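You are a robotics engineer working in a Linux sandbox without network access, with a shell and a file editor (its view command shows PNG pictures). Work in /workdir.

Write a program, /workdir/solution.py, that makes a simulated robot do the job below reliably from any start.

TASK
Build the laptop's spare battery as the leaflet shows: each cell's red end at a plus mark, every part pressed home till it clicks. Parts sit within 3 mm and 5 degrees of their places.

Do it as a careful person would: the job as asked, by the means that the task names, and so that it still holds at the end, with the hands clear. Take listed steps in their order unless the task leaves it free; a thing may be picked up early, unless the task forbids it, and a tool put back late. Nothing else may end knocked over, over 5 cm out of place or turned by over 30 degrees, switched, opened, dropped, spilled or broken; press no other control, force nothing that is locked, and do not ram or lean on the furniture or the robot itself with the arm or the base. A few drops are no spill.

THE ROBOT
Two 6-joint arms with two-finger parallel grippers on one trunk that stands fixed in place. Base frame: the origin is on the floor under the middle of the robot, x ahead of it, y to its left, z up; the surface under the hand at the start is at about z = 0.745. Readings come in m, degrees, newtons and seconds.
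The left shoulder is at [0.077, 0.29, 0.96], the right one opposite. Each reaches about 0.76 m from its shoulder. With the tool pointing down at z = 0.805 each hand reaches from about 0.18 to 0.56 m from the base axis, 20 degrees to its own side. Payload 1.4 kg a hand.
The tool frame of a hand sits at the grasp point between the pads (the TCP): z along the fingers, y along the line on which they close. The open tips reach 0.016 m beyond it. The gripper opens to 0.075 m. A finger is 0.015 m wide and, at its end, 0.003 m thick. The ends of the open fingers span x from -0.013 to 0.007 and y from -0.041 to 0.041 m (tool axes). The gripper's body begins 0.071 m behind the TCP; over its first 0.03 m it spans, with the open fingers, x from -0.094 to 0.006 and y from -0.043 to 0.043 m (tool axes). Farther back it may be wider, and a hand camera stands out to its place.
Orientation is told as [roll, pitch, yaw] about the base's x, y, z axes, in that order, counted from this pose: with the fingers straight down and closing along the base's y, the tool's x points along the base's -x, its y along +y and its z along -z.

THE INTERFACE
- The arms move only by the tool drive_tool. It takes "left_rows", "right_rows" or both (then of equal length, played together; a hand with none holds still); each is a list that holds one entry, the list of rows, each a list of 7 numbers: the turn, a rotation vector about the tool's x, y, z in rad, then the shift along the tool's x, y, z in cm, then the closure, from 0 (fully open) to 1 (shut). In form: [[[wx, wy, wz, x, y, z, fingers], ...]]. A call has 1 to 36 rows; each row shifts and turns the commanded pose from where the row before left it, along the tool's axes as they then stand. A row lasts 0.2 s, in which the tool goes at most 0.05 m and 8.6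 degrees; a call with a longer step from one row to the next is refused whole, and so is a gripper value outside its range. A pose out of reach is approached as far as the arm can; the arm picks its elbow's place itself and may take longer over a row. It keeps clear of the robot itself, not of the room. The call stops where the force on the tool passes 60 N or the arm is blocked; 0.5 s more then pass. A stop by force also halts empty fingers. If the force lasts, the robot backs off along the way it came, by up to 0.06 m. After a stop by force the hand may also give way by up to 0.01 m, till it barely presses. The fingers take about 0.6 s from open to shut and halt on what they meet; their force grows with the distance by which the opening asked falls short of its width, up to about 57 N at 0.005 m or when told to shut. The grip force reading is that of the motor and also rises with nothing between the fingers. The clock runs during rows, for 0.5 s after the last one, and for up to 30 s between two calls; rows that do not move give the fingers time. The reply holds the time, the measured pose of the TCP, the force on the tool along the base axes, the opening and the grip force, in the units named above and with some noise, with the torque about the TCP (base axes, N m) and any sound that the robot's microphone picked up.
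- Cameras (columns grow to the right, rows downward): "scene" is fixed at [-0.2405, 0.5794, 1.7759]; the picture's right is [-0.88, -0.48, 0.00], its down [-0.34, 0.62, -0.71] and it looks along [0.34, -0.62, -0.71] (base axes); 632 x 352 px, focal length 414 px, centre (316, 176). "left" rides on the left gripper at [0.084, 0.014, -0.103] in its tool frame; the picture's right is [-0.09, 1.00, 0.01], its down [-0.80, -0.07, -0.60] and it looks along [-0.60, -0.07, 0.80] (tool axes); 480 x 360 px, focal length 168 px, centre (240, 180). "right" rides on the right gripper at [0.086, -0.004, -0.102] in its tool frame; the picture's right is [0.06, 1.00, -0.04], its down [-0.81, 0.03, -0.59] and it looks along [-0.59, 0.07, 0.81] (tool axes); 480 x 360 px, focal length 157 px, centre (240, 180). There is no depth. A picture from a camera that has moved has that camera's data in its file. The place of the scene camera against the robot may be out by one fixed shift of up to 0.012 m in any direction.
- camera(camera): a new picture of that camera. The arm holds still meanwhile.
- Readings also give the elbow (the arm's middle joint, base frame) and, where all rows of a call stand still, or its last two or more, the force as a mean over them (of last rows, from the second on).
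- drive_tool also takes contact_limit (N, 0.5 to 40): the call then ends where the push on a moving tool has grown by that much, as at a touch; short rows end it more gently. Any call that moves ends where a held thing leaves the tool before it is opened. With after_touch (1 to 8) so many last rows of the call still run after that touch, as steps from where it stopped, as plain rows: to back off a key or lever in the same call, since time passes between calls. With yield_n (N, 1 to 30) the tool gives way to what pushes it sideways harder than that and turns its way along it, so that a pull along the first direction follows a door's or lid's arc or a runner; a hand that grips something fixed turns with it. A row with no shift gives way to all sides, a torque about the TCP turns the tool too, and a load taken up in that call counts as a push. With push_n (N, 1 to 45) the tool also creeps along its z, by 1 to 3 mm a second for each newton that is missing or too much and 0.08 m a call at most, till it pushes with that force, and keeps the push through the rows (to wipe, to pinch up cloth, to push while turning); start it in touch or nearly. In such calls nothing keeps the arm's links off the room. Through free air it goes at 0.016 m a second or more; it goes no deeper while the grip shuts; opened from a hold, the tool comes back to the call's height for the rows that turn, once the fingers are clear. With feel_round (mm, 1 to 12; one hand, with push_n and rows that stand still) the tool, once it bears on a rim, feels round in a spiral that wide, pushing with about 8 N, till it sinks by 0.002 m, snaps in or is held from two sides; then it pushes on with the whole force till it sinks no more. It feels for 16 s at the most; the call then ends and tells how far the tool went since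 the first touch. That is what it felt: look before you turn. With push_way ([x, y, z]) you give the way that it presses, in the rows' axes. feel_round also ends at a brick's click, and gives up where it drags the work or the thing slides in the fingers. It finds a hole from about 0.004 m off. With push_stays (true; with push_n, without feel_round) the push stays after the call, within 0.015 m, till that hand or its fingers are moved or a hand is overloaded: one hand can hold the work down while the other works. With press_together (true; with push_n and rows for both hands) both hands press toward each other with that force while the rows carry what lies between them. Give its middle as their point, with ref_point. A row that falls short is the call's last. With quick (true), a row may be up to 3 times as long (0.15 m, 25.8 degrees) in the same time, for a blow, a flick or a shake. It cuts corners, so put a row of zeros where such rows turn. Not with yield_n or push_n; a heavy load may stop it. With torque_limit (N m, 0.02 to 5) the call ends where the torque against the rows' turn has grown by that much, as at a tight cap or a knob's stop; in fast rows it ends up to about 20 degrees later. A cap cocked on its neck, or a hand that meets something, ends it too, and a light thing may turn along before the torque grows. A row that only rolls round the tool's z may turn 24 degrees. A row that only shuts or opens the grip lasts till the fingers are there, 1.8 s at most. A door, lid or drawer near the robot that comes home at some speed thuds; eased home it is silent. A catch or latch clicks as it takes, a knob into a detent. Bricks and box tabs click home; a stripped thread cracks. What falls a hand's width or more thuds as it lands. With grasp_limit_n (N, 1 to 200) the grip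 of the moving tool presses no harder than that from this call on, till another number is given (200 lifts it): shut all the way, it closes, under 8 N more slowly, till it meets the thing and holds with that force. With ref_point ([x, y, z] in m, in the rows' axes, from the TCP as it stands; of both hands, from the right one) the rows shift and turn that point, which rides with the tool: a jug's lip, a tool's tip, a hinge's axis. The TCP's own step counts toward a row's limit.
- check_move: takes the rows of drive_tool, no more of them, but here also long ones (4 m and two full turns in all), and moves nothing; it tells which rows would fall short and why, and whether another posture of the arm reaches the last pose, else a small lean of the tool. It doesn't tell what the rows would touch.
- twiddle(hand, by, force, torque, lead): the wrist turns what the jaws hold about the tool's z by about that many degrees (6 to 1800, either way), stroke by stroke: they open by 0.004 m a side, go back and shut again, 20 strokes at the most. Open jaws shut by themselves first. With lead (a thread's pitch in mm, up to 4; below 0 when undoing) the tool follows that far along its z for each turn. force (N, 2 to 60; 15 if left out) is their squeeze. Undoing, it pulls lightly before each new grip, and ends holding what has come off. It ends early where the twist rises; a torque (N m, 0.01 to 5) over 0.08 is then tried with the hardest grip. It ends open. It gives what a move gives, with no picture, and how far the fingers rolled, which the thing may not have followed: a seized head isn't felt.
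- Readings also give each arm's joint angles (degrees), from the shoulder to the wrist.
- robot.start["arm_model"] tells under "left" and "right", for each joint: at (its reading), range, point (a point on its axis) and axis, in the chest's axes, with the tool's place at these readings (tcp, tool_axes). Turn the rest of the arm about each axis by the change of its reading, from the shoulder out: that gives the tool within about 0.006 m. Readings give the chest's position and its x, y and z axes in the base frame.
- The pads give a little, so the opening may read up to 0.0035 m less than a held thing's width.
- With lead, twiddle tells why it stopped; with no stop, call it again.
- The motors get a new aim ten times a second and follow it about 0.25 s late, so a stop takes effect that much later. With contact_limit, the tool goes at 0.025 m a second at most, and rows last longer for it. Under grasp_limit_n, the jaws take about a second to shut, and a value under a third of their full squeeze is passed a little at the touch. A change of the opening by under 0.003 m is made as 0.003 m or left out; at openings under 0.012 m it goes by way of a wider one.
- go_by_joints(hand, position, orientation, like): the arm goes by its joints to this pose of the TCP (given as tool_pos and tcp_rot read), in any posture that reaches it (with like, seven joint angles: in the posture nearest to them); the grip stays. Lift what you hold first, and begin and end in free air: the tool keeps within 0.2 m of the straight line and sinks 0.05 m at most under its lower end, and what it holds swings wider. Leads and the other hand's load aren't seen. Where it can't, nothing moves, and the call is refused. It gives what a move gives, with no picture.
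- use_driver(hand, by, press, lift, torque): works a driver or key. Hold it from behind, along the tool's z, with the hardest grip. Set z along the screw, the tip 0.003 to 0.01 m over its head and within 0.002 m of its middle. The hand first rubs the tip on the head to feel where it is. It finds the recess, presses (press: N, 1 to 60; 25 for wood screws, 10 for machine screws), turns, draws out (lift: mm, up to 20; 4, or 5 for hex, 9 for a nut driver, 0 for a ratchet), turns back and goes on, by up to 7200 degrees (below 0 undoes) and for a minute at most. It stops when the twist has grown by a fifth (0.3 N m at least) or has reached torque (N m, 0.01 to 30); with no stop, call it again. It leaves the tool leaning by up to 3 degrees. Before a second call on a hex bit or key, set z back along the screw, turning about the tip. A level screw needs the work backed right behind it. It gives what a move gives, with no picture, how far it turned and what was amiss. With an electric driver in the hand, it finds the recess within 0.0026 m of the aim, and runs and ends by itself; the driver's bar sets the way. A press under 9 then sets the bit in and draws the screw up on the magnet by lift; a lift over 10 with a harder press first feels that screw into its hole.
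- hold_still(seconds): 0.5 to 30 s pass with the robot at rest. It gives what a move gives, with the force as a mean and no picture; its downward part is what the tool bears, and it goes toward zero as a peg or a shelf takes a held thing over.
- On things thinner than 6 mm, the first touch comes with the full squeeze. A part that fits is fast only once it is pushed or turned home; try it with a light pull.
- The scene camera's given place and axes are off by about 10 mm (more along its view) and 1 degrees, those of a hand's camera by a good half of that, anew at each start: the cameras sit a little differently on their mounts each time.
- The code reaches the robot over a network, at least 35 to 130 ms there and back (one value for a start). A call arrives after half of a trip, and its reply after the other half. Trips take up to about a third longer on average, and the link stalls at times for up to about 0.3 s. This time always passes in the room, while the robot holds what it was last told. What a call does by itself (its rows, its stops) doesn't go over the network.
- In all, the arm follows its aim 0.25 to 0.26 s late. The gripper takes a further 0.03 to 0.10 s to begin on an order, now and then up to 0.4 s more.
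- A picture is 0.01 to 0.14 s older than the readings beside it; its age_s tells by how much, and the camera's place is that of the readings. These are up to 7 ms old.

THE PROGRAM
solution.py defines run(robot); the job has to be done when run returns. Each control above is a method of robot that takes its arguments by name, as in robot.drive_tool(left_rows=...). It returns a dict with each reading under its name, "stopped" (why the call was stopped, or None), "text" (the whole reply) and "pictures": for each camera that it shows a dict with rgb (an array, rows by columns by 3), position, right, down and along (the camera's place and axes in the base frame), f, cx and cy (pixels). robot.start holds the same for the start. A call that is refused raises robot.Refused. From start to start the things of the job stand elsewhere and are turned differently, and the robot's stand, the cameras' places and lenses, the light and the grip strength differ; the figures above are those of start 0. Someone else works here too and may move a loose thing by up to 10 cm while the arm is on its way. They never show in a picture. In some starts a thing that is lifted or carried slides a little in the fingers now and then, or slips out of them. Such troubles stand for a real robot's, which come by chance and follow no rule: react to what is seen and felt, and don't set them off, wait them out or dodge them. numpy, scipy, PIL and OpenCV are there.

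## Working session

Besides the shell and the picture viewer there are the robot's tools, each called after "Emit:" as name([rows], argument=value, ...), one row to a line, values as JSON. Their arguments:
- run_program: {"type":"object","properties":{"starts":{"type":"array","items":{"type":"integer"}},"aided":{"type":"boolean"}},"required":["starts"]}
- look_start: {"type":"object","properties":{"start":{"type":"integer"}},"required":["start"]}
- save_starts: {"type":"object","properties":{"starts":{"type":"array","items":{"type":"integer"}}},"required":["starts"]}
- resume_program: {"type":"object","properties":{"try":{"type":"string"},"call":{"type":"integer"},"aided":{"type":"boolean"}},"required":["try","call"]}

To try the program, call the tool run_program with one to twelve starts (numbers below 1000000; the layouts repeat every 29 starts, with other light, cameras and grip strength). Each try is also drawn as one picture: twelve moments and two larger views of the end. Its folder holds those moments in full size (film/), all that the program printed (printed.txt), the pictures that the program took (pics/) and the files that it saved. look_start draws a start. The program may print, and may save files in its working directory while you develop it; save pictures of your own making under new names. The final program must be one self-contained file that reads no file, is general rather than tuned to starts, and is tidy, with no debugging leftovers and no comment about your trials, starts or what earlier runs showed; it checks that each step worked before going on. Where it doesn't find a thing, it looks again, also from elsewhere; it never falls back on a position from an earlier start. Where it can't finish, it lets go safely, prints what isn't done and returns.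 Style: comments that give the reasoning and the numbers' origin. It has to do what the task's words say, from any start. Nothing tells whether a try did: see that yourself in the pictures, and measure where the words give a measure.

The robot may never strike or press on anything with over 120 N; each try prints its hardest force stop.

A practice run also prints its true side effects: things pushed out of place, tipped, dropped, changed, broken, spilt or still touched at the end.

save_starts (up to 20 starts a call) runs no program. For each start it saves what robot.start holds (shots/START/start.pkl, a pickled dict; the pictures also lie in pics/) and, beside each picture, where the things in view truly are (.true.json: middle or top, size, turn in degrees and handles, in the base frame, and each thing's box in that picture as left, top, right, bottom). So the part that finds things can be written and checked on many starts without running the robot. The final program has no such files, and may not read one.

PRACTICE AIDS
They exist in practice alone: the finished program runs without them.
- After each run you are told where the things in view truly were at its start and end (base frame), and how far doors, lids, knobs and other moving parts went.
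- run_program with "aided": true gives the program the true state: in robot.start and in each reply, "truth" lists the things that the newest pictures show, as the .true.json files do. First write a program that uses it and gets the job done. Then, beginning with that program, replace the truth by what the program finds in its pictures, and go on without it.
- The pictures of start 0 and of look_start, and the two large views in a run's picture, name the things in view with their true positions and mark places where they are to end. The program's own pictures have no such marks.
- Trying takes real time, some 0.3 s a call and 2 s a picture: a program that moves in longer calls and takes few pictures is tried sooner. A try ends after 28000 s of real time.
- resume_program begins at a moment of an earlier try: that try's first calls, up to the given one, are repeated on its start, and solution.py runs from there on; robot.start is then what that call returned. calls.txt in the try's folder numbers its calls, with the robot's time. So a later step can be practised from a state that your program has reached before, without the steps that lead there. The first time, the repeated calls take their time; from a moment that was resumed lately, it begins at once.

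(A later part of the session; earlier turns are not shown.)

```bash
cd /workdir && cat src/70_bench.py && cat src/20_shapes.py
```

```text
# ---------------------------------------------------------------- looking round the bench

# The share of its outline by which an upright thing is known again, with and without its marks in sight.
# Cells in a row and the connector's faces look alike, so these need their marks; glare can hide half the lid.
LEAST_SHARES = {'shell': (.55, .55), 'cell': (.55, np.inf), 'guard board': (.55, .85),
                'connector': (.55, np.inf), 'lid': (.4, .55)}


class Bench:
    """What is known of the things on the bench, and how the arms move over it and look at it."""

    def __init__(self, robot):
        self.arms = Arm(robot, 'left'), Arm(robot, 'right')
        self.calibration = Calibration([arm.model for arm in self.arms])
        self.things, self.seated, self.blocked, self.plus_ends = [], [], [], (1,) * 6
        self.shell, self.lost = None, {}  # lost: the things that have gone missing, by kind
        self.jig = shift([.44, 0, self.board]) @ turn(-90 * DEG * Z)  # straight ahead, till the shell is seen

    @property
    def board(self):
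        return self.calibration.board

    @property
    def unit(self):
        """The length of a millimetre of the shapes."""
        return self.calibration.scale * MM

    def shape_of(self, kind):
        solids = SOLIDS[kind]()
        if kind == 'shell':
            solids = shell_solids(self.plus_ends)
            solids += [(carry(seat, corners) / self.unit, material)
                       for thing, seat in self.seated for _, corners, material in thing.shape.solids]
        return Shape(solids, self.calibration.scale, gap=2. if kind in ('shell', 'lid') else 1.)

    def loose(self, kind):
        return [thing for thing in self.things if thing.kind == kind]

    def besides(self, thing):
        """The known things other than this one or an earlier sighting of it."""
        return [other for other in self.things
                if other.kind != thing.kind or thing.kind == 'cell' and apart(other.pose, thing.pose) > 14 * MM]

    def others(self, thing):
        return [(other.shape, other.pose) for other in self.besides(thing)]

    def touches_shell(self, points):
        return self.shell.shape.distance(carry(inverse(self.shell.pose), points)) < 2 * MM

    def learn(self, thing):
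        """Note a thing newly seen, and drop the older sightings that it rules out."""
        self.things = [other for other in self.besides(thing) if other.kind == 'shell'
                       or thing.shape.distance(carry(inverse(thing.pose), [other.pose[:3, 3]])) > 0] + [thing]
        for surplus in self.loose('cell')[::-1][max(0, 6 - len(self.seated)):]:
            self.things.remove(surplus)
        if thing.kind == 'shell':
            self.shell = thing

    # ---- moving over the bench

    def room(self, arm, pose, opening=None):
        """Above zero where the arm reaches the pose with its hand and load clear of trunk and leaflet."""
        leaflet_gap = (self.jig[0, 3] + .19 - arm.outline(pose, opening)[:, 0].max()) / MM
        gap = min(leaflet_gap, arm.body_gap(pose, opening))
        return min(arm.model.margin(pose) - 3, gap / 5)  # a degree is about 5 mm

    def height(self, arm, pose):
        """Millimetres from the board up to the hand and its load."""
        return (arm.outline(pose)[:, 2].min() - self.board) / MM

    def cross(self, arm, goal):
        """Go by way of 50 mm over the board; nothing on it is higher than 35 mm."""
        rise, sink = (max(0, 50 - self.height(arm, pose)) for pose in (arm.pose, goal))
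        if rise > 5:
            arm.withdraw(rise)
        arm.swing(raised(goal, sink), lambda pose: self.room(arm, pose))
        if sink > 0:
            arm.steer(goal)

    def park(self, arm):
        if not arm.parked:
            self.cross(arm, shift([.3, .46 * arm.sign, 1.]) @ FINGERS_DOWN)
            arm.parked = True

    def travel(self, arm, goal):
        if arm.model.margin(goal) < -2:
            raise Trouble(f'the {arm.side} arm does not reach')
        self.park(self.arms[arm is self.arms[0]])
        arm.parked = False
        self.cross(arm, goal)

    def look_at(self, arm, target, distance, yaw, lean=(0, 0)):
        """A view with the target in the free upper half of the picture, from as near to the wish as may be."""
        outward = heading(target - arm.model.base)
        changes = itertools.product(range(-20, 50, 5), range(-180, 180, 10))
        for pitch, spin in sorted(changes, key=lambda change: abs(change[0]) + .6 * abs(change[1])):
            pose = (turn(outward * Z) @ turn(-pitch * DEG * Y) @ turn((arm.sign * yaw + spin) * DEG * Z)
                    @ turn(np.r_[lean, 0] * (arm.sign, 1, 1) * DEG) @ FINGERS_DOWN)
            pose[:3, 3] = target - carry(pose, arm.model.mount[:3, 3] + distance * np.array([-.28, 0, .96]))
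            if self.room(arm, pose) > 0 and self.height(arm, pose) > 36 and arm.body_gap(pose) > 15:
                with contextlib.suppress(Trouble):  # if the arm falls short, the view from there will do
                    self.travel(arm, pose)
                return arm.look()
        raise Trouble('there is no place to look from')

    # ---- recognising things

    def match(self, view, thing, cov):
        others = self.others(thing)
        firsts = thing.pose, seek(view, thing.shape, thing.pose, cov, others)[1]
        fits = [Fit(view, thing.shape, thing.pose, cov, others, first) for first in firsts]
        fit = max(fits, key=lambda fit: fit.share)
        fit.marks = marks_match(view, thing.shape, fit.pose, *MARKS[thing.kind], others)
        return fit

    def watch(self, view, thing, degrees=.3, millimetres=.6):
        """Refine a thing's pose, which may have drifted by about that much.  Tells whether it is still there."""
        fit = self.match(view, thing, thing.cov + doubt(thing.pose, degrees, millimetres))
        note(' watch', view.n, thing.kind, fit.share, fit.marks, step_between(thing.pose, fit.pose) / U)
        with_marks, without = LEAST_SHARES[thing.kind]
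        if fit.share < (with_marks if fit.marks > .3 or thing.pose[2, 2] < .8 else without):
            return False
        thing.pose, thing.cov = fit.pose, fit.cov
        return True

    def places(self, view, kind):
        """Likely places on or near the board (0.8 by 0.3 m) that no known part takes up."""
        taken = [(thing.shape, self.shell.pose @ seat) for thing, seat in self.seated if kind != 'shell']
        taken += [(thing.shape, thing.pose) for thing in self.things if thing.kind not in (kind, 'shell')]
        return [place for place in sweep(view, kind, self.board, self.calibration.scale)
                if (abs(carry(inverse(self.jig), place[:3, 3]) + .04 * Y)[:2] < (.5, .23)).all()
                and all(shape.distance(carry(inverse(pose), [place[:3, 3]])) > 3 * MM for shape, pose in taken)]

    def census(self, view, kind):
        """Note the shell, the lid or the cells in the view.  Tells whether there were any."""
        shape, found = self.shape_of(kind), []
        for place, half_turns in itertools.product(self.places(view, kind)[:8 if kind == 'cell' else 4], (0, 1)):
            guess = frame(place[:3, :3], [*place[:2, 3], self.board - shape.low[2]]) @ turn(np.pi * half_turns * Z)
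            if kind == 'cell' and self.touches_shell([guess[:3, 3]]):  # on a catch it lies about 10 mm higher
                ray = view.camera[:3, 3] - guess[:3, 3]
                guess = shift(ray / ray[2] * 10 * MM) @ guess
            cov = doubt(guess, 3, (6, 6, 12)) if kind == 'shell' else doubt(guess, (.3, 2, 5), (5, 4, 4), guess)
            fit = self.match(view, Thing(kind, shape, guess), cov)
            note(' census', view.n, kind, fit.share, fit.marks, fit.pose[:3, 3] / MM)
            if fit.share > .62 and fit.marks > (.6 if kind != 'shell' else -1 if self.seated else .2):
                found.append(fit)
        for fit in sorted(found, key=lambda fit: fit.share + fit.marks):
            self.learn(Thing(kind, shape, fit.pose, fit.cov))
        return bool(found)

    def levels(self, spot):
        """Heights over the board (mm) at which a part may rest there: also in or on the shell, or on the table."""
        if self.touches_shell([spot + 8 * MM * Z]):
            return 0, 7, 14
        return (0, -12) if abs(carry(inverse(self.jig), spot)[1] + .04) > .13 else (0,)

    def identify(self, arm, kind, place):
        """Look closely at a small part from side after side, till one pose explains the pictures best."""
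        sample = Thing(kind, self.shape_of(kind), place)
        for count, yaw in enumerate((20, -70, 110, -25, 65), 1):
            view = self.look_at(arm, place[:3, 3], .165, yaw)
            if count == 1:
                near = [other for other in self.places(view, kind) if apart(other, place) < 25 * MM]
                spot = np.r_[np.mean([other[:2, 3] for other in near[:2] or [place]], 0), self.board]
                ray = spot - view.camera[:3, 3]
                poses = [sample.resting(up, spot + ray / ray[2] * level * MM, angle * DEG)
                         for up, level, angle in itertools.product(UPS[kind], self.levels(spot), range(0, 360, 30))]
                merits = {Thing(kind, sample.shape, pose, doubt(pose, (2, 2, 10), (6, 6, 5))): 0 for pose in poses}
            for rival in merits:
                fit = self.match(view, rival, rival.cov + doubt(rival.pose, .5, 1.5))
                rival.pose, rival.cov = fit.pose, fit.cov
                merits[rival] += fit.share + fit.marks
            ranked = []
            for rival in sorted(merits, key=merits.get, reverse=True):
                if all(norm(step_between(rival.pose, other.pose)[:3]) > 20 * DEG for other in ranked):
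                    ranked.append(rival)
            if count > 1:  # a single view can mislead, as when a face in shade is darker than the board
                merits = {rival: merits[rival] for rival in ranked[:12]}
            # Which way round it is about its own upright matters only once it has been stood up.
            upright = ranked[0].pose[:3, 2]
            rivals = [rival for rival in ranked[1:12] if upright[2] > .8 or rival.pose[:3, 2] @ upright < .9]
            best, second = merits[ranked[0]], max(map(merits.get, rivals), default=0)
            note(' identify', view.n, kind, np.array([merits[r] for r in ranked[:4]]) * 10, ranked[0].pose[2, :3], ranked[0].pose[:3, 3] / MM)
            if best < .6 * count:
                break
            if count > 1 and best > .7 * count + .25 and best > second + max(.35, 1.1 / count):
                self.learn(ranked[0])
                return True
        return False

    def lookouts(self, side):
        """Targets and yaws whose views together cover the board's left (1) or right (-1) half."""
        return [(carry(self.jig, (-x * side, y, 0)), yaw)
                for x, y, yaw in ((.28, -.1, 0), (.28, .04, 0), (.34, -.03, 70), (.2, -.06, -50))]

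    def search(self, kind, near=None):
        """Look for a loose thing of the kind: round the given point first, then all over the board."""
        last_seen = near is not None
        if not last_seen:  # the cells are laid out to the left of the shell, the other parts to its right
            near = self.lookouts(1 if kind == 'cell' else -1)[0][0]
        near = np.r_[near[:2], self.board]
        lookouts = sorted(self.lookouts(1) + self.lookouts(-1), key=lambda lookout: norm(lookout[0] - near))
        for target, yaw in [(near, 20), (near - .09 * X, 20), (near + .09 * X, 20), *lookouts]:
            arm = next((arm for arm in self.arms if arm.held), self.arms[int(target[1] < 0)])
            with contextlib.suppress(Trouble):  # a view that can't be had is left out
                view = self.look_at(arm, target, .3, yaw)
                if kind in ('guard board', 'connector'):
                    places = self.places(view, kind)[:4]
                    places.sort(key=lambda place: last_seen and apart(place, shift(near)) > .04)
                    if any(self.identify(arm, kind, place) for place in places[:2]):
                        return
                elif self.census(view, kind) and (kind != 'cell' or len(self.loose(kind) + self.seated) >= 6):
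                    return
        if kind != 'cell' or not self.loose(kind):
            raise Trouble(f'no {kind} was found')

    # ---- calibrating

    def sight(self, view, thing, degrees, millimetres):
        """Add a view of a thing at rest to the calibration.  Tells whether it was there."""
        fit = self.match(view, thing, doubt(thing.pose, degrees, millimetres))
        note(' sight', view.n, thing.kind, fit.share, fit.marks)
        if fit.share > .55:
            self.calibration.add(view, thing, fit)
        return fit.share > .55

    def measure_fingers(self, views):
        """The fingers stay put in the picture, so the brighter values of many views show them on a clean ground."""
        view = copy.copy(views[-1])
        view.rgb = np.percentile([other.rgb for other in views], 75, axis=0).astype('f4')
        shape, view.fingers = view.fingers, Shape([block((0, 2), (0, 2), (-300, -302), FINGER)])
        cov = doubt(view.tool, .4, (3, 3, 6), view.camera)
        fit = Fit(view, shape, view.tool, cov, first=seek(view, shape, view.tool, cov, tries=4000)[1])
        note('fingers', fit.share, step_between(view.tool, fit.pose)[3:] / MM)
        self.calibration.add_fingers(view, fit)

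    def calibrate(self, arm):
        """View the shell from postures that differ in every joint, then the parts on the arm's own side."""
        views = []
        for yaw, distance, *lean in ((35, .29, 0, 0), (60, .2, 0, -15), (100, .2, 15, 0), (70, .18, -15, -20),
                                     (20, .18, 20, 15), (-20, .21, -20, -25), (-50, .17, 0, 0), (-95, .19, 15, 10),
                                     (-55, .19, 0, -30)):
            view = self.look_at(arm, self.shell.pose[:3, 3], distance, yaw, lean)
            if not self.sight(view, self.shell, *((2, 6) if views else (3, 16))) and self.census(view, 'shell'):
                self.sight(view, self.shell, 1, 2)
            self.calibration.solve(2)
            views.append(view)
        self.measure_fingers(views)
        self.calibration.solve()
        kind = 'cell' if arm.sign > 0 else 'lid'
        views = [self.look_at(arm, target, .28, yaw) for target, yaw in self.lookouts(arm.sign)[::-1]]
        for view in views:
            self.census(view, kind)
        for view, thing in itertools.product(views, self.loose(kind)):
            self.sight(view, thing, 2, 4)
        self.calibration.solve(4)
        note(arm.side, arm.model.errors / np.r_[[DEG] * 3, [MM] * 3, [DEG] * 12], self.calibration.scale * 100, self.board / MM, self.shell.pose[2, 3] / MM)

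    def read_plus_marks(self):
        """In each bay the plus mark is the redder one of the two."""
        spots = np.array([[(x + 24 * way, y, 2.4) for way in (1, -1)] for x, y in cell_bays()]) * self.unit
        redness = sum(np.log(view.colours(view.pixels(carry(thing.pose, spots))) + 15) @ KEYS[RED]
                      for view, thing, _, _ in self.calibration.sightings if thing.kind == 'shell')
        note('plus', redness[:, 0] - redness[:, 1])
        self.plus_ends = np.where(redness[:, 0] > redness[:, 1], 1, -1)

    def survey(self):
        self.search('shell', self.jig[:3, 3])
        self.jig = self.shell.pose
        for arm in self.arms:
            self.calibrate(arm)
            self.jig = self.shell.pose
        self.read_plus_marks()
        for thing in self.things:
            thing.shape = self.shape_of(thing.kind)
        for kind in ('guard board', 'connector'):  # found now, so that nothing gets set down on them
            with contextlib.suppress(Trouble):
                self.search(kind)


# ---------------------------------------------------------------- shapes
# All sizes were measured in close-up pictures and hold for a shell 248 mm long.  The whole kit
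# is larger or smaller by one common factor, which the calibration finds.

# Each material has a key: the direction in RGB along which it stands out from those listed
# before it.  Keys of coloured materials nearly sum to zero, so shadows hardly affect them.  The
# can mirrors the room and may have any colour.
GROUND, CAN, BLACK, FINGER, PALE, WHITE, CREAM, SLOT, GREEN, GOLD, PURPLE, RED = range(12)
KEYS = np.array([(0, 0, 0), (0, 0, 0), (-.6, -1, -.75), (-1, -1, -1), (1, 1, 1), (1, 1, 1),
                 (1, .2, .3), (-1, -1, -1), (-1, 1, -.8), (1, -.5, 0), (.5, -1, .6), (1, -.6, -.6)])
KEYS /= norm(KEYS, axis=1, keepdims=True) + 1e-12

TAB_X = -122.6 + 69.2 * np.arange(4)  # the contact tabs; a cell lies between two of them
ROW_Y = 12.57


def block(xs, ys, zs, material):
    return np.array(list(itertools.product(xs, ys, zs)), float), material


def about(middle, half):
    return middle - half, middle + half


def rod(sections, material):
    angles = np.arange(24) * 15 * DEG
    return np.array([(x, radius * np.cos(a), radius * np.sin(a)) for x, radius in sections for a in angles]), material


def cell_bays():
    """Middles of the cells' bays in the shell, in the leaflet's order: the far row comes first."""
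    return [((a + b) / 2, y) for y in (ROW_Y, -ROW_Y) for a, b in zip(TAB_X, TAB_X[1:])]


def shell_solids(plus_ends=(1,) * 6):
    """Origin under its middle, x toward the connector.  plus_ends: where each bay's plus mark is."""
    wall, across, end = (0, 11), (-24, 24), TAB_X[3]
    black = [((-124, 124), (-24.9, 24.9), (0, 2.4)), ((-124, end), (-3.15, 3.15), wall),
             ((105.2, 107.7), across, wall), ((86.4, 105.2), (-20.4, 20.4), (0, 5.5)),
             ((122.6, 124), (-11.4, 11.4), (0, 4.7))]
    black += [(about(x, 1.5), across, wall) for x in TAB_X]
    for xs, inner in (((-124, end), 22), ((end, 107.7), 20.4), ((107.7, 124), 11.4)):
        black += [(xs, (side * inner, side * 24.9), wall) for side in (1, -1)]
    solids = [block(*sizes, BLACK) for sizes in black]
    for x, y in itertools.product(TAB_X, (ROW_Y, -ROW_Y)):  # a tab's sides mirror the dark floor
        solids += [block(about(x, 1.5), about(y, 6), (11, 15.4), BLACK),
                   block(about(x, 1.6), about(y, 6), (15.4, 16.2), PALE)]
    for (x, y), way in zip(cell_bays(), plus_ends):
        solids += [block(about(x + 24 * way, 6.2), about(y, 1.5), (2, 2.45), RED),
                   block(about(x + 24 * way, 1.5), about(y, 6.2), (2, 2.45), RED),
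                   block(about(x - 25 * way, 5.2), about(y, 1.5), (2, 2.45), WHITE)]
    return solids


def cell_solids():
    """The parts have their origins in their middles, and the shell's axes once they are seated."""
    return [rod([(-32.1, 8.1), (-32, 8.1)], GROUND),  # the bare minus end mirrors the board
            rod([(-32, 8.1), (-31.3, 9.1), (22.3, 9.1)], PURPLE), rod([(22.3, 9.1), (32.6, 9.1)], RED)]


def guard_solids():
    pads = [block(about(x, 1.3), about(y, 1.3), (-6, -5.6), GOLD) for x, y in ((-2, 14.6), (1.7, 15.8), (3, 10.8))]
    can = block((-6, 6), (-9.8, 9.8), (-5.65, 7.1), CAN)
    return [block((-8.95, 8.95), (-20, 20), (-7.3, -5.65), GREEN), can, *pads]


def connector_solids():
    slots = [block((1, 7.2), about(y, .5), (-3, 8.9), SLOT) for y in 3 * np.arange(-2.5, 3)]
    return [block((-7.15, 7.15), (-11, 11), (-8.85, 8.85), CREAM), *slots]


def lid_solids():
    """Its label looks the same either way round, so only the arrow is of the marks' white."""
    arrow = [(x, y, z) for x, y in ((99.3, 9.4), (99.3, -9.4), (118.4, 0)) for z in (8, 8.8)]
    return [block((-126.75, 126.75), (-27.65, 27.65), (-8.7, 8.7), BLACK),
            block((-86, 25.8), (-18.5, 18.5), (8, 8.8), PALE), (np.array(arrow), WHITE)]


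TIP = 16 * MM  # from the TCP to the fingertips
# Sections of a finger in tool axes: z, x of the edge toward the camera, thickness, x of the other edge.
FINGER_SECTIONS = [(16, 4.1, 1.8, -4.1), (12.6, 8.1, 2, -7.5), (3.6, 6.8, 4.6, -15.7), (-8.4, 6.2, 6.9, -23.4),
                   (-22.4, 7.8, 10.8, -32.3), (-36.4, 7.1, 17.5, -41.2), (-50.4, 7.4, 23, -49.6)]


def finger_solids(opening):
    solids = []
    for side in (1, -1):
        rings = [[(near + 1, 0, z), (near, thick, z), (far + 1, 1.5, z), (far, 0, z)]
                 for z, near, thick, far in FINGER_SECTIONS]
        rings = (np.array(rings) + Y * opening / MM / 2) * (1, side, 1)
        solids += [(np.vstack(pair), FINGER) for pair in zip(rings, rings[1:])]
    return solids


class Shape:
    """A union of convex solids, with sample points every `gap` mm along their edges."""

    def __init__(self, solids, scale=1., gap=1.):
        self.solids, points, along, normals = [], [], [], []
        for corners, material in solids:
            hull = ConvexHull(corners)
            planes = hull.equations.round(5) + 0.
            self.solids.append((np.unique(planes, axis=0) * (1, 1, 1, scale * MM), corners * scale * MM, material))
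            for (i, k), j in np.ndenumerate(hull.neighbors):
                a, b = corners[np.delete(hull.simplices[i], k)]
                if j > i and planes[i, :3] @ planes[j, :3] < .9999 and norm(b - a) > 1.5:
                    count = max(1, int(norm(b - a) / gap))
                    points += [a + (b - a) * (n + .5) / count for n in range(count)]
                    along += [(b - a) / norm(b - a)] * count
                    normals += [planes[[i, j], :3]] * count
        self.points, self.along, self.normals = np.array(points) * scale * MM, np.array(along), np.array(normals)
        self.low, self.high = self.points.min(0), self.points.max(0)
        self.corners = np.array(list(itertools.product(*zip(self.low, self.high))))
        self.scale, self.gap = scale, gap * MM

    def distance(self, points):
        """About how far the nearest of the points (in the shape's frame) lies outside."""
        return min((points @ planes[:, :3].T + planes[:, 3]).max(1).min() for planes, _, _ in self.solids)
```

```bash
cd /workdir && ls dev runs | head -120 && cat dev/build.sh dev/resume.sh dev/final.sh dev/s.sh dev/cp.py
```

```text
dev:
aid.py
b.py
base.py
build.sh
c.py
cal.pkl
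cm.py
cp.py
cu.py
cu2.py
drop.py
e1.py
e2.py
e3.py
e4.py
e5.py
e6.py
ed.py
esf.py
ev.py
ev2.py
ev3.py
ev4.py
feas.py
final.sh
fing.pkl
fitm.py
fr.py
fr2.py
hv.py
id_base.pkl
id_unsigned.pkl
idb.py
idb0.py
idcases.pkl
idr.py
idt.py
jf.py
kin.py
kk.py
ks.py
ks2.py
ks3.py
l.sh
lay.pkl
lay.py
lib.py
lidt.py
mont.py
op.py
q.py
resume.sh
s.sh
sh.pkl
show.py
t.py
t1.py
t10.py
t2.py
t3.py
t4.py
t5.py
t6.py
t7.py
t8.py
t9.py
tb.py
tr.py
trk.py
wrap.py
x1.py
x2.py
x3.py
x4.py
x5.py
x6.py
x7.py
x_sync.py

runs:
002_start0
003_start0
004_start0
004_start3
004_start6
004_start7
005_start7
006_start0
006_start3
007_start0
008_start0
008_start6
009_start6
010_start6
011_start0
012_start0
013_start0
014_start0
014_start3
014_start8
015_start0
016_start1
017_start1
018_start1
018_start4
018_start5
018_start7
019_start7
020_start1
021_start1
022_start1
023_start1
024_start1
025_start1
026_start1
027_start1
028_start1
029_start1
030_start1
#!/bin/bash
# usage: build.sh [extra files...]  -> lib.py and solution.py (dev build)
cd /workdir
cat src/*.py dev/aid.py > dev/lib.py
cat src/*.py dev/aid.py "$@" dev/wrap.py > solution.py
python3 -m py_compile solution.py
#!/bin/bash
# resume.sh RUN CALL [x.py]: dev build that continues from a checkpoint (x.py defines go(job))
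cd /workdir
dev/build.sh
python3 - $1 $2 > /tmp/res.py <<'P'
import sys,base64,zlib,io
from dev.lib import *
from dev.lib import _P
j=restore(f'runs/{sys.argv[1]}/state{sys.argv[2]}.pkl');j.calibration.sightings=[];b=io.BytesIO();_P(b).dump(j)
print(f'''
def go(job): job.build()
def experiment(robot):
    import base64, zlib, io
    job = restore(io.BytesIO(zlib.decompress(base64.b64decode({base64.b64encode(zlib.compress(b.getvalue()))}))))
    for a in job.arms:
        a.robot = robot; a.read(robot.start)
        if norm((a.reading - a.command)[:3, 3]) > .015: a.command = a.reading; a.parked = False; a.closure = 1 - a.opening / OPEN
    for t in job.things: t.shape = job.shape_of(t.kind)
    go(job)
''')
P
dev/build.sh /tmp/res.py $3
#!/bin/bash
cd /workdir
cat src/*.py | grep -v 'note(' > solution.py
python3 -m py_compile solution.py && wc -l solution.py && awk 'length>120{print FILENAME": "FNR": "length}' solution.py; grep -n "tell(\|checkpoint\|ROBOT\|view\.n\b\| U\b" solution.py
#!/bin/bash
cd /workdir; for d in runs/$1_*; do echo "--- $d"; grep "TROUBLE\|Stopped\|built\|pop\|thud\|Error\|reset\|short by" $d/log.txt | sed 's/; the commanded.*//' | cut -c1-170; grep "=====" $d/log.txt | awk '{printf "%s ", $(NF-2)}'; echo; done
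import re,glob,sys
for f in sorted(sum([glob.glob(f'runs/{a}*/log.txt') for a in sys.argv[2:]],[])):
    s=open(f).read();k='===== '+sys.argv[1]
    if k not in s: continue
    s=s[s.index(k)+8:].split('=====')[0];o=[]
    for l in s.split('\n'):
        m=re.search(r'TRUE \[(.*?)\].*tilt (\d+) sh (\d+) (\d+)',l)
        if l.startswith('  level'): o.append('| L'+m[1].split()[2]+'(t%s)'%m[4])
        elif l.startswith('  touch'): o.append('| T'+m[1].split()[2])
        elif l.startswith('  push'): o.append(l.split()[1]+':'+m[1].split()[2])
        elif 'snap' in l: o.append('*')
        elif 'blocked' in l and 'TROUBLE' not in l: o.append('B')
    print(f[5:-8],*o)
```

```bash
cd /workdir && python3 dev/cp.py conn 036 039 040 041 042 | cut -c1-330; echo; python3 dev/cp.py guard 039 040 041 | cut -c1-250
```

```text
036_start2 | L3.6(t0) 12:3.6 * 22:1.6
036_start5 | L6.7(t0) 12:6.7 22:4.7 * 32:-0.3
036_start6 | L4.7(t0) 12:3.7 22:3.7 32:3.7 42:3.7 12:3.7 22:3.7 32:3.7 42:3.7 52:2.7 | T3.7 * 12:0.7
036_start7 | L6.7(t0) 12:6.7 22:6.7 32:6.7 42:5.7 12:5.7 22:5.7 32:5.7 42:5.7 52:5.7 | L0.7(t0) 12:0.7 22:0.7 32:-0.3 42:-0.3 12:0.7 22:0.7 32:-0.3 42:-0.3 52:-0.3 | T0.7 12:0.7 22:0.7 32:0.7 42:0.7 52:0.7 | T-0.3 12:0.7 22:0.7 32:0.7 42:0.7 52:0.7 | L0.7(t0) 12:0.7 22:-0.3 32:-0.3 42:-0.3 12:0.7 22:-0.3 32:-0.3 42:-0.3 52:-0.3
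036_start8 | L3.7(t0) 12:2.7 22:2.7 32:2.7 42:2.7 12:1.7 22:2.7 32:2.7 42:2.7 12:2.7 * 22:0.7
036_start9 | L3.6(t5) 12:0.6 * 22:-0.4
039_start10 | L5.7(t0) 12:3.7 22:3.7 32:2.7 42:2.7 12:2.7 22:2.7 32:2.7 42:2.7 52:2.7 | T2.7 12:1.7 * 22:0.7
039_start12 | L6.7(t0) 12:5.7 22:4.7 32:4.7 42:4.7 12:5.7 22:4.7 32:4.7 42:4.7 52:4.7 | T5.7 12:4.7 * 22:1.7
039_start13
039_start14 | L4.7(t0) 12:5.7 * 22:1.7
039_start17 | L5.5(t0) 12:4.5 * 22:0.5
039_start7 | L5.7(t0) * 12:1.7
040_start0 | L4.5(t0) 12:4.5 22:1.5 32:1.5 42:0.5 12:1.5 22:1.5 32:1.5 42:0.5 52:0.5 12:2.5 22:1.5 * 32:-0.5
040_start1 | L6.7(t0) 12:6.7 22:4.7 32:4.7 42:2.7 12:1.7 22:1.7 32:1.7 42:2.7 52:2.7 | T1.7 12:1.7 * 22:-0.3
040_start13 | L5.6(t0) 12:5.6 * 22:1.6
040_start16 | L7.7(t0) 12:7.7 22:2.7 32:1.7 42:2.7 12:2.7 22:1.7 32:1.7 42:2.7 52:2.7 | T2.7 12:1.7 * 22:-0.3
040_start18 | L5.7(t0) 12:4.7 22:2.7 32:2.7 42:2.7 12:2.7 22:2.7 32:2.7 42:2.7 52:2.7 | T2.7 12:2.7 * 22:0.7
040_start19 | L5.6(t0) 12:4.6 22:3.6 32:3.6 42:2.6 12:3.6 22:3.6 32:3.6 42:3.6 52:2.6 | T3.6 12:3.6 * 22:0.6
040_start4 | L2.7(t0) * 12:1.7
041_start0 | L4.5(t4) 12:3.5 * 22:-0.5
041_start15 | L0.5(t1) 12:-0.5 22:0.5 32:0.5 42:0.5 12:-0.5 22:0.5 32:0.5 42:0.5 52:-0.5
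041_start30 | L4.7(t0) 12:4.7 22:3.7 32:3.7 42:3.7 12:3.7 22:2.7 32:3.7 42:3.7 52:3.7 | T3.7 12:2.7 * 22:-0.3
041_start31 | L5.6(t0) 12:4.6 * 22:0.6
041_start32 | L10.6(t1) 12:11.6 22:10.6 32:10.6 42:10.6 12:11.6 22:11.6 32:10.6 42:10.6 52:10.6 | T-4.4 12:-3.4 22:-3.4 32:-3.4 42:-3.4 52:-3.4 | L8.6(t1) 12:9.6 22:7.6 32:6.6 42:4.6 12:4.6 22:4.6 32:4.6 42:4.6 B B
041_start33 * | L1.7(t0)
041_start34 | L5.7(t0) 12:4.7 22:2.7 32:2.7 42:2.7 12:2.7 22:2.7 32:2.7 42:2.7 52:2.7 | T2.7 * 12:0.7
041_start35 | L7.7(t0) 12:6.7 22:5.7 32:3.7 42:2.7 12:3.7 22:3.7 32:2.7 42:2.7 52:2.7 | T3.7 12:2.7 * 22:0.7
041_start36 | L5.7(t0) 12:4.7 22:2.7 32:2.7 42:2.7 12:2.7 22:2.7 32:2.7 42:1.7 52:1.7 | T2.7 12:2.7 * 22:0.7
041_start37 | L5.7(t0) 12:5.7 * 22:0.7
041_start38 | L5.6(t0) 12:5.6 * 22:1.6
041_start44 | L4.5(t4) 12:2.5 22:1.5 32:2.5 42:2.5 12:2.5 22:1.5 32:2.5 42:2.5 B 12:1.5 * 22:-0.5
042_start32 | L8.6(t1) 12:9.6 22:7.6 32:6.6 42:6.6 12:6.6 22:6.6 32:6.6 42:6.6 52:6.6 | T-4.4 12:-3.4 22:-3.4 32:-3.4 42:-3.4 52:-3.4 | T-4.4 12:-3.4 22:-3.4 32:-3.4 42:-3.4 52:-3.4 | L8.6(t1) 12:8.6 22:7.6 32:6.6 42:6.6 12:6.6 22:6.6 32:6.6 42:6.6 B | T7.6 12:7.6 22:7.6 32:6.6 42:6.6 52:6.6 | T7.6 12:8.6 22:8.6 32:7.6 42:6.6 52

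039_start10 | L0.9(t0) 12:0.9 22:1.9 32:1.9 * 42:-0.1
039_start12 | L2.1(t0) * 12:1.1
039_start13 | L1.9(t0) 12:1.9 22:1.9 32:1.9 * 42:0.9
039_start14 | L0.9(t0) 12:1.9 22:1.9 32:1.9 * 42:0.9
039_start17 | L1.7(t0) 12:1.7 22:1.7 * 32:0.7
039_start7 | L4.9(t0) | L1.9(t0) 12:1.9 22:1.9 * 32:-0.1
040_start0 | L1.7(t0) 12:0.7 * 22:0.7
040_start1 | L2.(t0) 12:1. 22:1. 32:2. * 42:1.
040_start13 | L5.9(t0) | L1.9(t0) 12:1.9 22:1.9 32:1.9 * 42:0.9
040_start16 | L1.(t0) 12:1. 22:2. * 32:0.
040_start18 | L1.(t0) * 12:1.
040_start19 | L1.8(t0) 12:1.8 * 22:0.8
040_start4 | L2.(t0) 12:2. * 22:1.
041_start0 | L0.7(t4) 12:0.7 22:0.7 * 32:-0.3
041_start15 | L0.7(t4) 12:0.7 22:1.7 32:1.7 42:0.7 12:0.7 22:0.7 32:0.7 * 42:0.7
041_start30 | L1.1(t0) * 12:1.1
041_start31 | L1.8(t0) * 12:0.8
041_start32 | L2.8(t1) 12:3.8 22:2.8 32:2.8 * 42:1.8
041_start33 | L2.(t0) 12:2. 22:2. 32:1. * 42:1.
041_start34 | L2.(t0) 12:2. 22:1. * 32:0.
041_start35 | L2.(t0) 12:2. * 22:1.
041_start36 | L5.9(t0) | L1.9(t0) 12:1.9 22:0.9 * 32:-0.1
041_start37 | L2.(t0) 12:2. * 22:1.
041_start38 | L1.8(t0) 12:1.8 * 22:-0.2
041_start44 | L-0.3(t4) 12:-0.3 22:0.7 * 32:-0.3
```

```bash
cd /workdir && ls runs | tail -3; cat dev/t.py dev/c.py; python3 -m dev.t 042_start32 60 100 shell,connector | cut -c1-220
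```

```text
041_start38
041_start44
042_start32
"""python3 -m dev.t RUN from to word : truth of things whose name has the word"""
from dev.show import *
C=calls(load(sys.argv[1]))
for n in range(int(sys.argv[2]),min(len(C),int(sys.argv[3])+1)):
    e=C[n];r=e[2];s=list(e[1])[0][:-5] if e[0]=='drive_tool' else None
    print(n,s and (s[0],(np.array(r[s+'_tool_pos'])*1e3).round().astype(int).tolist(),round(r[s+'_grip_width']*1e3,1),r[s+'_contact_force'][2]),r.get('heard') or '',*[(t['name'].split()[-1][:4],[round(x*1e3) for x in t['centre']],round(t['yaw']),t['tilt']) for t in r.get('truth',[]) if any(w in t['name'] for w in sys.argv[4].split(','))])
from dev.show import *
C=calls(load(sys.argv[1]))
for n in range(int(sys.argv[2]),min(len(C),int(sys.argv[3])+1)):
    e=C[n];r=e[2]
    if e[0]=='drive_tool':
        k=list(e[1]);s=k[0][:-5];rows=np.array(e[1][k[0]][0]);p=np.array(r[s+'_tool_pos'])
        T=[t for t in r.get('truth',[]) if t['name'].split()[-1] in('cell','connector','lid') or t['name']=='guard board'];t=min(T,key=lambda t:norm(t['centre']-p)) if T else None
        print(n,s[0],{a:e[1][a] for a in k[1:]} or '',len(rows),(rows.sum(0)[3:6]*10).round(1),r['time'],(p*1e3).round(1),r[s+'_tcp_rot'],r[s+'_grip_width'],r[s+'_contact_force'],t and (t['centre'],t['yaw'],t['tilt']))
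60 ('r', [508, -74, 798], 20.7, 0.2)  ('conn', [510, -71, 784], -92, 10) ('shel', [515, 46, 766], -93, 1)
61 ('r', [508, -74, 795], 20.7, 1.1)  ('conn', [510, -72, 781], -92, 10) ('shel', [515, 46, 766], -93, 1)
62 ('r', [507, -73, 792], 20.7, 0.1)  ('conn', [510, -72, 778], -92, 10) ('shel', [515, 46, 766], -93, 1)
63 ('r', [507, -72, 791], 20.7, 4.6)  ('conn', [511, -72, 778], -92, 10) ('shel', [515, 46, 766], -93, 1)
64 ('r', [507, -71, 792], 20.7, 2.8)  ('conn', [511, -72, 778], -92, 11) ('shel', [515, 46, 766], -93, 1)
65 ('r', [504, -69, 791], 20.7, 1.0)  ('conn', [508, -70, 777], -93, 10) ('shel', [515, 46, 766], -93, 1)
66 ('r', [503, -67, 791], 20.7, 1.1)  ('conn', [508, -68, 777], -93, 10) ('shel', [515, 46, 766], -93, 1)
67 ('r', [503, -67, 792], 20.7, 1.9)  ('conn', [508, -68, 778], -93, 11) ('shel', [515, 46, 766], -93, 1)
68 ('r', [503, -67, 792], 20.7, 2.4)  ('conn', [508, -68, 778], -93, 11) ('shel', [515, 46, 766], -93, 1)
69 ('r', [503, -66, 792], 20.7, 1.9)  ('conn', [508, -68, 778], -93, 11) ('shel', [515, 46, 766], -93, 1)
70 ('r', [503, -65, 791], 20.7, 3.9)  ('conn', [508, -66, 778], -93, 11) ('shel', [515, 46, 766], -93, 1)
71 ('r', [503, -65, 792], 20.7, 3.4)  ('conn', [508, -66, 778], -93, 11) ('shel', [515, 46, 766], -93, 1)
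72 ('r', [503, -65, 791], 20.7, 5.5)  ('conn', [508, -66, 778], -93, 11) ('shel', [515, 46, 766], -93, 1)
73 ('r', [506, -65, 790], 20.7, 3.7)  ('conn', [509, -66, 777], -93, 3) ('shel', [515, 46, 766], -93, 1)
74 ('r', [506, -65, 791], 20.7, 4.7)  ('conn', [509, -66, 777], -93, 2) ('shel', [515, 46, 766], -93, 1)
75 ('r', [506, -65, 791], 20.7, 5.3)  ('conn', [509, -66, 777], -93, 2) ('shel', [515, 46, 766], -93, 1)
76 None  ('conn', [509, -66, 777], -93, 2) ('shel', [515, 46, 766], -93, 1)
77 ('r', [506, -64, 789], 20.7, 12.3)  ('conn', [509, -66, 777], -93, 2) ('shel', [515, 46, 765], -93, 1)
78 ('r', [505, -63, 785], 20.7, 19.5)  ('conn', [509, -66, 775], -93, 2) ('shel', [515, 46, 765], -93, 1)
79 ('r', [502, -65, 777], 20.7, 28.3)  ('conn', [509, -66, 774], -93, 2) ('shel', [515, 46, 765], -93, 1)
80 ('r', [500, -65, 773], 20.7, 39.3)  ('conn', [509, -66, 774], -93, 2) ('shel', [515, 46, 765], -93, 1)
81 ('r', [506, -65, 787], 20.7, 8.4)  ('conn', [509, -66, 774], -93, 1) ('shel', [515, 46, 765], -93, 1)
82 ('r', [506, -65, 787], 20.7, 9.2)  ('conn', [509, -66, 774], -93, 2) ('shel', [515, 46, 765], -93, 1)
83 ('r', [506, -65, 787], 20.7, 9.5)  ('conn', [509, -66, 774], -93, 3) ('shel', [515, 46, 765], -93, 1)
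84 ('r', [506, -64, 786], 20.7, 11.1)  ('conn', [509, -66, 774], -93, 3) ('shel', [515, 46, 765], -93, 1)
85 ('r', [505, -64, 784], 20.7, 22.5)  ('conn', [509, -66, 774], -93, 3) ('shel', [515, 46, 765], -93, 1)
86 ('r', [501, -65, 776], 20.7, 29.7)  ('conn', [509, -66, 774], -93, 3) ('shel', [515, 46, 765], -93, 1)
87 ('r', [500, -66, 773], 20.7, 37.8)  ('conn', [509, -66, 774], -93, 3) ('shel', [515, 46, 765], -93, 1)
88 ('r', [499, -65, 770], 20.7, 50.7)  ('conn', [509, -66, 774], -93, 3) ('shel', [515, 46, 765], -93, 1)
89 ('r', [506, -66, 787], 20.7, 7.6)  ('conn', [509, -66, 775], -93, 3) ('shel', [515, 46, 766], -93, 1)
90 ('r', [506, -66, 788], 20.7, 2.6)  ('conn', [509, -66, 775], -93, 3) ('shel', [515, 46, 766], -93, 1)
91 ('r', [509, -66, 789], 26.5, 1.7)  ('conn', [510, -73, 772], -93, 63) ('shel', [516, 46, 766], -93, 1)
92 ('r', [504, -68, 796], 26.7, -1.1)  ('conn', [509, -73, 771], -94, 64) ('shel', [515, 46, 766], -93, 1)
93 ('r', [500, -70, 811], 26.7, -0.3)  ('conn', [508, -90, 764], 87, 180) ('shel', [515, 46, 766], -93, 1)
94 ('r', [500, -70, 820], 26.7, -0.4)  ('conn', [508, -90, 764], 87, 180) ('shel', [515, 46, 766], -93, 1)
95 ('r', [501, -62, 824], 26.7, -0.2)  ('conn', [508, -90, 764], 87, 180) ('shel', [515, 46, 766], -93, 1)
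96 None  ('conn', [508, -90, 764], 87, 180) ('shel', [515, 46, 766], -93, 1)
97 ('r', [500, -61, 824], 9.4, -0.1)  ('conn', [508, -90, 764], 87, 180) ('shel', [515, 46, 766], -93, 1)
98 ('r', [503, -60, 815], 9.4, 0.1)  ('conn', [508, -90, 764], 87, 180) ('shel', [515, 46, 766], -93, 1)
99 ('r', [503, -60, 804], 9.4, 0.4)  ('conn', [508, -90, 764], 87, 180) ('shel', [515, 46, 766], -93, 1)
100 ('r', [503, -61, 804], 9.4, -0.4)  ('conn', [508, -90, 764], 87, 180) ('shel', [515, 46, 766], -93, 1)
```

```bash
cd /workdir && grep -n "PLAN\|over\|dip\|drawn\|low\|level\|seen\|push\|touch\|lies\|PRESS\|TROUBLE\|held\|grip" runs/042_start32/log.txt | cut -c1-220 | head -90; grep "^left\|^right" runs/041_start32/log.txt | cut -c1-250
```

```text
2:PLAN connector 5.68 21.63 right [ 0. -1.  0.] 33.72 0 True
6: grip 20.6 21.48 [-0.2  0.4 -0.5  0.  -0.6 -1. ]
7: held 13 0.86 0.87 0.86 0 [-0.1 -0.1  0.   0.1 -0.3  0.1]
10:PLAN connector 1.03 5.38 right [ 0. -1.  0.] -10.78 0 False
14: grip 20.7 21.48 [-0.2  0.2  0.2  1.6  0.5  0.2]
15: held 51 0.7 0.7 0.7 0 [-0.1 -0.1 -0.1 -0.3 -0.4  0.2]
16: held 54 0.97 0.97 0.97 0 [ 0.  -0.4  0.   0.1 -0.1 -0.1]
18: held 57 0.96 0.96 0.96 0 [-0.1 -0.1 -0.1  0.1  0.   0.1]
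20:  over [-1. -1.  0.] [ 9.9  2.6  0.2  3.   1.1 14. ] TRUE [ 4.5  2.1 16.6] yaw 1 tilt 10 sh 766 1
21:  dip 6.63 [3.7 1.8 6. ] [ 0.  -0.2  4.6] TRUE [5.5 2.2 9.6] yaw 1 tilt 10 sh 766 1
22:  drawn [-1.2 -2.3  6.5] [ 0.2 -1.8  2.4] TRUE [ 1.7 -1.   9.6] yaw 0 tilt 11 sh 766 1
23:  low [-3.4 -2.8  5.7] [-0.6 -2.3  5.5] TRUE [-0.3 -1.1  9.6] yaw 0 tilt 11 sh 766 1
24:  level [ 0.   2.1  0.2 -5.  -2.5  5.5] [-0.4 -2.6  5.3] TRUE [-0.3 -0.1  8.6] yaw 0 tilt 2 sh 766 1
25: held 76 0.97 0.97 0.98 0 [ 0.  -0.2  0.   0.   0.   0. ]
27:  seen [ 0.2  1.9 -0.1 -2.3 -0.3  5.3] TRUE [-0.3 -0.1  8.6] yaw 0 tilt 2 sh 766 1
28:  push 12 [-0.8 -6.5 12.3] TRUE [-0.3 -0.1  9.6] yaw 0 tilt 2 sh 765 1
29:  push 22 [-0.6 -5.  19.5] TRUE [-0.3 -0.1  7.6] yaw 0 tilt 2 sh 765 1
30:  push 32 [ 0.4 -4.6 28.3] TRUE [-0.3 -0.1  6.6] yaw 0 tilt 2 sh 765 1
31:  push 42 [ 1.1 -5.  39.3] TRUE [-0.3 -0.1  6.6] yaw 0 tilt 2 sh 765 1
32:  push 12 [ 0.5 -5.8 11.1] TRUE [-0.3 -0.1  6.6] yaw 0 tilt 3 sh 765 1
33:  push 22 [ 0.9 -5.4 22.5] TRUE [-0.3 -0.1  6.6] yaw 0 tilt 3 sh 765 1
34:  push 32 [ 0.5 -3.8 29.7] TRUE [-0.3 -0.1  6.6] yaw 0 tilt 3 sh 765 1
35:  push 42 [-0.7 -4.5 37.8] TRUE [-0.3 -0.1  6.6] yaw 0 tilt 3 sh 765 1
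36:  push 52 [ 0.5 -5.1 50.7] TRUE [-0.3 -0.1  6.6] yaw 0 tilt 3 sh 765 1
37:PRESS 3.29 right 0.78 10
40:  lies connector [-0.6  3.2 -0.1 -1.8  1.1  7.9] TRUE [23.7  0.1 -4.4] yaw 180 tilt 180 sh 766 1
41:  touch -0.0 [-0.2  0.2 -0.1  1.   0.7  3.1] TRUE [23.7  0.1 -4.4] yaw 180 tilt 180 sh 766 1
42:  push 12 [ 1.1  0.2 11.3] TRUE [23.7  0.1 -3.4] yaw 180 tilt 180 sh 765 1
43:  push 22 [ 0.2 -0.7 19.8] TRUE [23.7  0.1 -3.4] yaw 180 tilt 180 sh 765 1
44:  push 32 [ 1.5 -0.8 28.7] TRUE [23.7  0.1 -3.4] yaw 180 tilt 180 sh 765 1
45:  push 42 [-0.1 -1.3 41. ] TRUE [23.7  0.1 -3.4] yaw 180 tilt 180 sh 765 1
46:  push 52 [-1.3 -2.8 50.3] TRUE [23.7  0.1 -3.4] yaw 180 tilt 180 sh 765 1
49:  lies connector [-0.3  5.  -0.6 -1.   1.2  9.3] TRUE [23.7  0.1 -4.4] yaw 180 tilt 180 sh 766 1
50:  touch -0.0 [ 0.1  0.2 -0.1  0.8  0.1  2. ] TRUE [23.7  0.1 -4.4] yaw 180 tilt 180 sh 766 1
51:  push 12 [ 1.7  0.2 11.1] TRUE [23.7  0.1 -3.4] yaw 180 tilt 180 sh 765 1
52:  push 22 [ 0.8  0.3 21.2] TRUE [23.7  0.1 -3.4] yaw 180 tilt 180 sh 765 1
53:  push 32 [ 0.  -0.2 29.7] TRUE [23.7  0.1 -3.4] yaw 180 tilt 180 sh 765 1
54:  push 42 [ 2.  -0.2 41.7] TRUE [23.7  0.1 -3.4] yaw 180 tilt 180 sh 765 1
55:  push 52 [-0.1 -1.4 50.4] TRUE [23.7  0.1 -3.4] yaw 180 tilt 180 sh 765 1
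56:TROUBLE 142 the connector did not click home
57:PLAN connector 4.93 5.25 right [ 0. -1.  0.] -15.65 0 False
60:TROUBLE 145 the connector is not where it was
78:PRESS 4.65 right 0.74 10
81:  lies connector [  0.8 179.8   0.7  24.1  -0.3  -5.6] TRUE [23.7  0.1 -4.4] yaw 180 tilt 180 sh 766 1
82:TROUBLE 188 the connector lies askew
83:PLAN connector 8.7 42.73 left [0. 1. 0.] -32.67 -10 True
87: grip 22.8 21.48 [-0.2 -0.2  0.2 -1.2  0.9 -0.5]
88: held 210 0.45 0.47 0.46 0 [ 0.3 -0.3  0.   0.5  0.6  0.5]
91:PLAN connector 5.32 21.77 right [0. 1. 0.] -32.61 0 True
95: grip 20.7 21.48 [-0.2 -0.2  0.  -0.8  0.4  0.5]
96: held 251 0.63 0.63 0.63 0 [ 0.  -0.1 -0.1  0.2  0.2 -0.1]
99:PLAN connector 1.3 8.12 right [0. 1. 0.] 12.12 0 False
103: grip 20.6 21.48 [-0.3  0.2  0.2  0.1  0.6  1.4]
104: held 281 0.81 0.84 0.83 0 [ 0.   0.1  0.  -0.5  0.3  0.1]
105: held 284 0.91 0.91 0.92 0 [ 0.  -0.5  0.  -0.1  0.   0.1]
107: held 287 0.91 0.91 0.91 0 [ 0.  -0.5  0.  -0.1  0.   0.1]
109:  over [-1.  1.  0.] [-10.1   1.8  -0.1   3.3  -1.7  14.5] TRUE [ 1.8 -2.  17.6] yaw 0 tilt 11 sh 766 1
110:  dip 6.63 [ 2.6 -0.7  6.8] [ 1.2 -0.2  2.3] TRUE [ 1.7 -1.   9.6] yaw -1 tilt 10 sh 766 1
111:  drawn [-0.8  3.1  7.8] [ 3.7 -1.2  2. ] TRUE [-0.4  1.9  9.6] yaw -1 tilt 11 sh 766 1
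112:  low [-1.2  3.1  6.6] [-0.3 -3.2  6. ] TRUE [-0.4  1.9  9.6] yaw -1 tilt 11 sh 766 1
113:  level [ 0.   2.   0.6 -1.2  1.1  4.9] [ 0.1 -2.6  6.2] TRUE [-0.4  0.9  8.6] yaw 0 tilt 1 sh 766 1
114: held 304 0.82 0.85 0.85 0 [ 0.  -0.2  0.  -0.1  0.   0.1]
116:  seen [0.1 1.9 0.3 0.1 0.1 5.4] TRUE [-0.4  0.9  8.6] yaw 0 tilt 1 sh 766 1
117:  push 12 [-0.4 -6.2 11. ] TRUE [-0.3 -0.1  8.6] yaw 0 tilt 1 sh 765 1
118:  push 22 [-1.1 -5.6 20.8] TRUE [-0.3 -0.1  7.6] yaw 0 tilt 0 sh 765 1
119:  push 32 [ 2.6 -4.3 29. ] TRUE [-0.3 -0.1  6.6] yaw 0 tilt 1 sh 765 1
120:  push 42 [-0.2 -5.7 41.4] TRUE [-0.3 -0.1  6.6] yaw 0 tilt 1 sh 765 1
121:  push 12 [ 0.7 -5.4 13.2] TRUE [-0.3 -0.1  6.6] yaw 0 tilt 1 sh 765 1
122:  push 22 [-0.9 -5.8 22.8] TRUE [-0.3 -0.1  6.6] yaw 0 tilt 1 sh 765 1
123:  push 32 [-0.8 -4.2 28.9] TRUE [-0.3 -0.1  6.6] yaw 0 tilt 1 sh 765 1
124:  push 42 [ 0.6 -5.6 41.6] TRUE [-0.3 -0.1  6.6] yaw 0 tilt 0 sh 765 1
127:PRESS 4.71 right 0.86 10
130:  lies connector [ 1.3  1.3  0.3  0.8 -0.5  7.1] TRUE [-0.3 -0.1  7.6] yaw 0 tilt 3 sh 766 1
131:  touch -0.0 [-0.1  0.   0.1  0.5 -2.1 -7.1] TRUE [-0.3 -0.1  7.6] yaw 0 tilt 2 sh 766 1
132:  push 12 [-0.2  0.6 10. ] TRUE [-0.3 -0.1  7.6] yaw 0 tilt 6 sh 765 1
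133:  push 22 [-0.4 -0.7 20.1] TRUE [-0.3 -1.1  7.6] yaw 0 tilt 8 sh 765 1
134:  push 32 [ 0.9  1.6 28.1] TRUE [-0.3 -1.1  6.6] yaw 0 tilt 9 sh 765 1
135:  push 42 [-1.3  0.3 39.3] TRUE [-0.3 -1.1  6.6] yaw 0 tilt 9 sh 765 1
136:  push 52 [ 0.2 -0.9 50.2] TRUE [-0.3 -0.1  6.6] yaw 0 tilt 10 sh 765 1
139:  lies connector [ 3.9  0.2  1.9  0.9 -2.1  7.6] TRUE [-0.3 -1.1  7.6] yaw 0 tilt 11 sh 766 1
140:  touch -0.0 [ 0.2 -0.1  0.  -0.3 -1.4 -5.6] TRUE [-0.3 -1.1  7.6] yaw 0 tilt 10 sh 766 1
141:  push 12 [-0.7 -0.1 10.8] TRUE [-0.3 -1.1  8.6] yaw 0 tilt 10 sh 765 1
142:  push 22 [ 0.4 -0.4 19.9] TRUE [-0.3 -1.1  8.6] yaw 0 tilt 10 sh 765 1
143:  push 32 [ 0.4  0.9 28.1] TRUE [-0.3 -1.1  7.6] yaw 0 tilt 10 sh 765 1
144:  push 42 [ 0.   0.8 40.3] TRUE [-0.3 -1.1  6.6] yaw 0 tilt 10 sh 765 1
145:  push 52 [-1.5 -0.5 48.8] TRUE [-0.3 -1.1  6.6] yaw 0 tilt 10 sh 765 1
146:TROUBLE 365 the connector did not click home
left [ 0.1  0.6 -0.1  4.6 -3.8  2.4  0.  -0.1  0.1  1.   2.6 -0.3  1.2  0.   6.6  7.8  3.6 -0.1] 97.71 752.01 754.75
right [ 0.1 -0.1 -0.4 -6.   0.9  6.9  0.1 -0.4  0.1  0.8  0.2 -1.1  1.5  0.1  7.1 10.5  4.1 -0.1] 97.66 749.68 752.73
```

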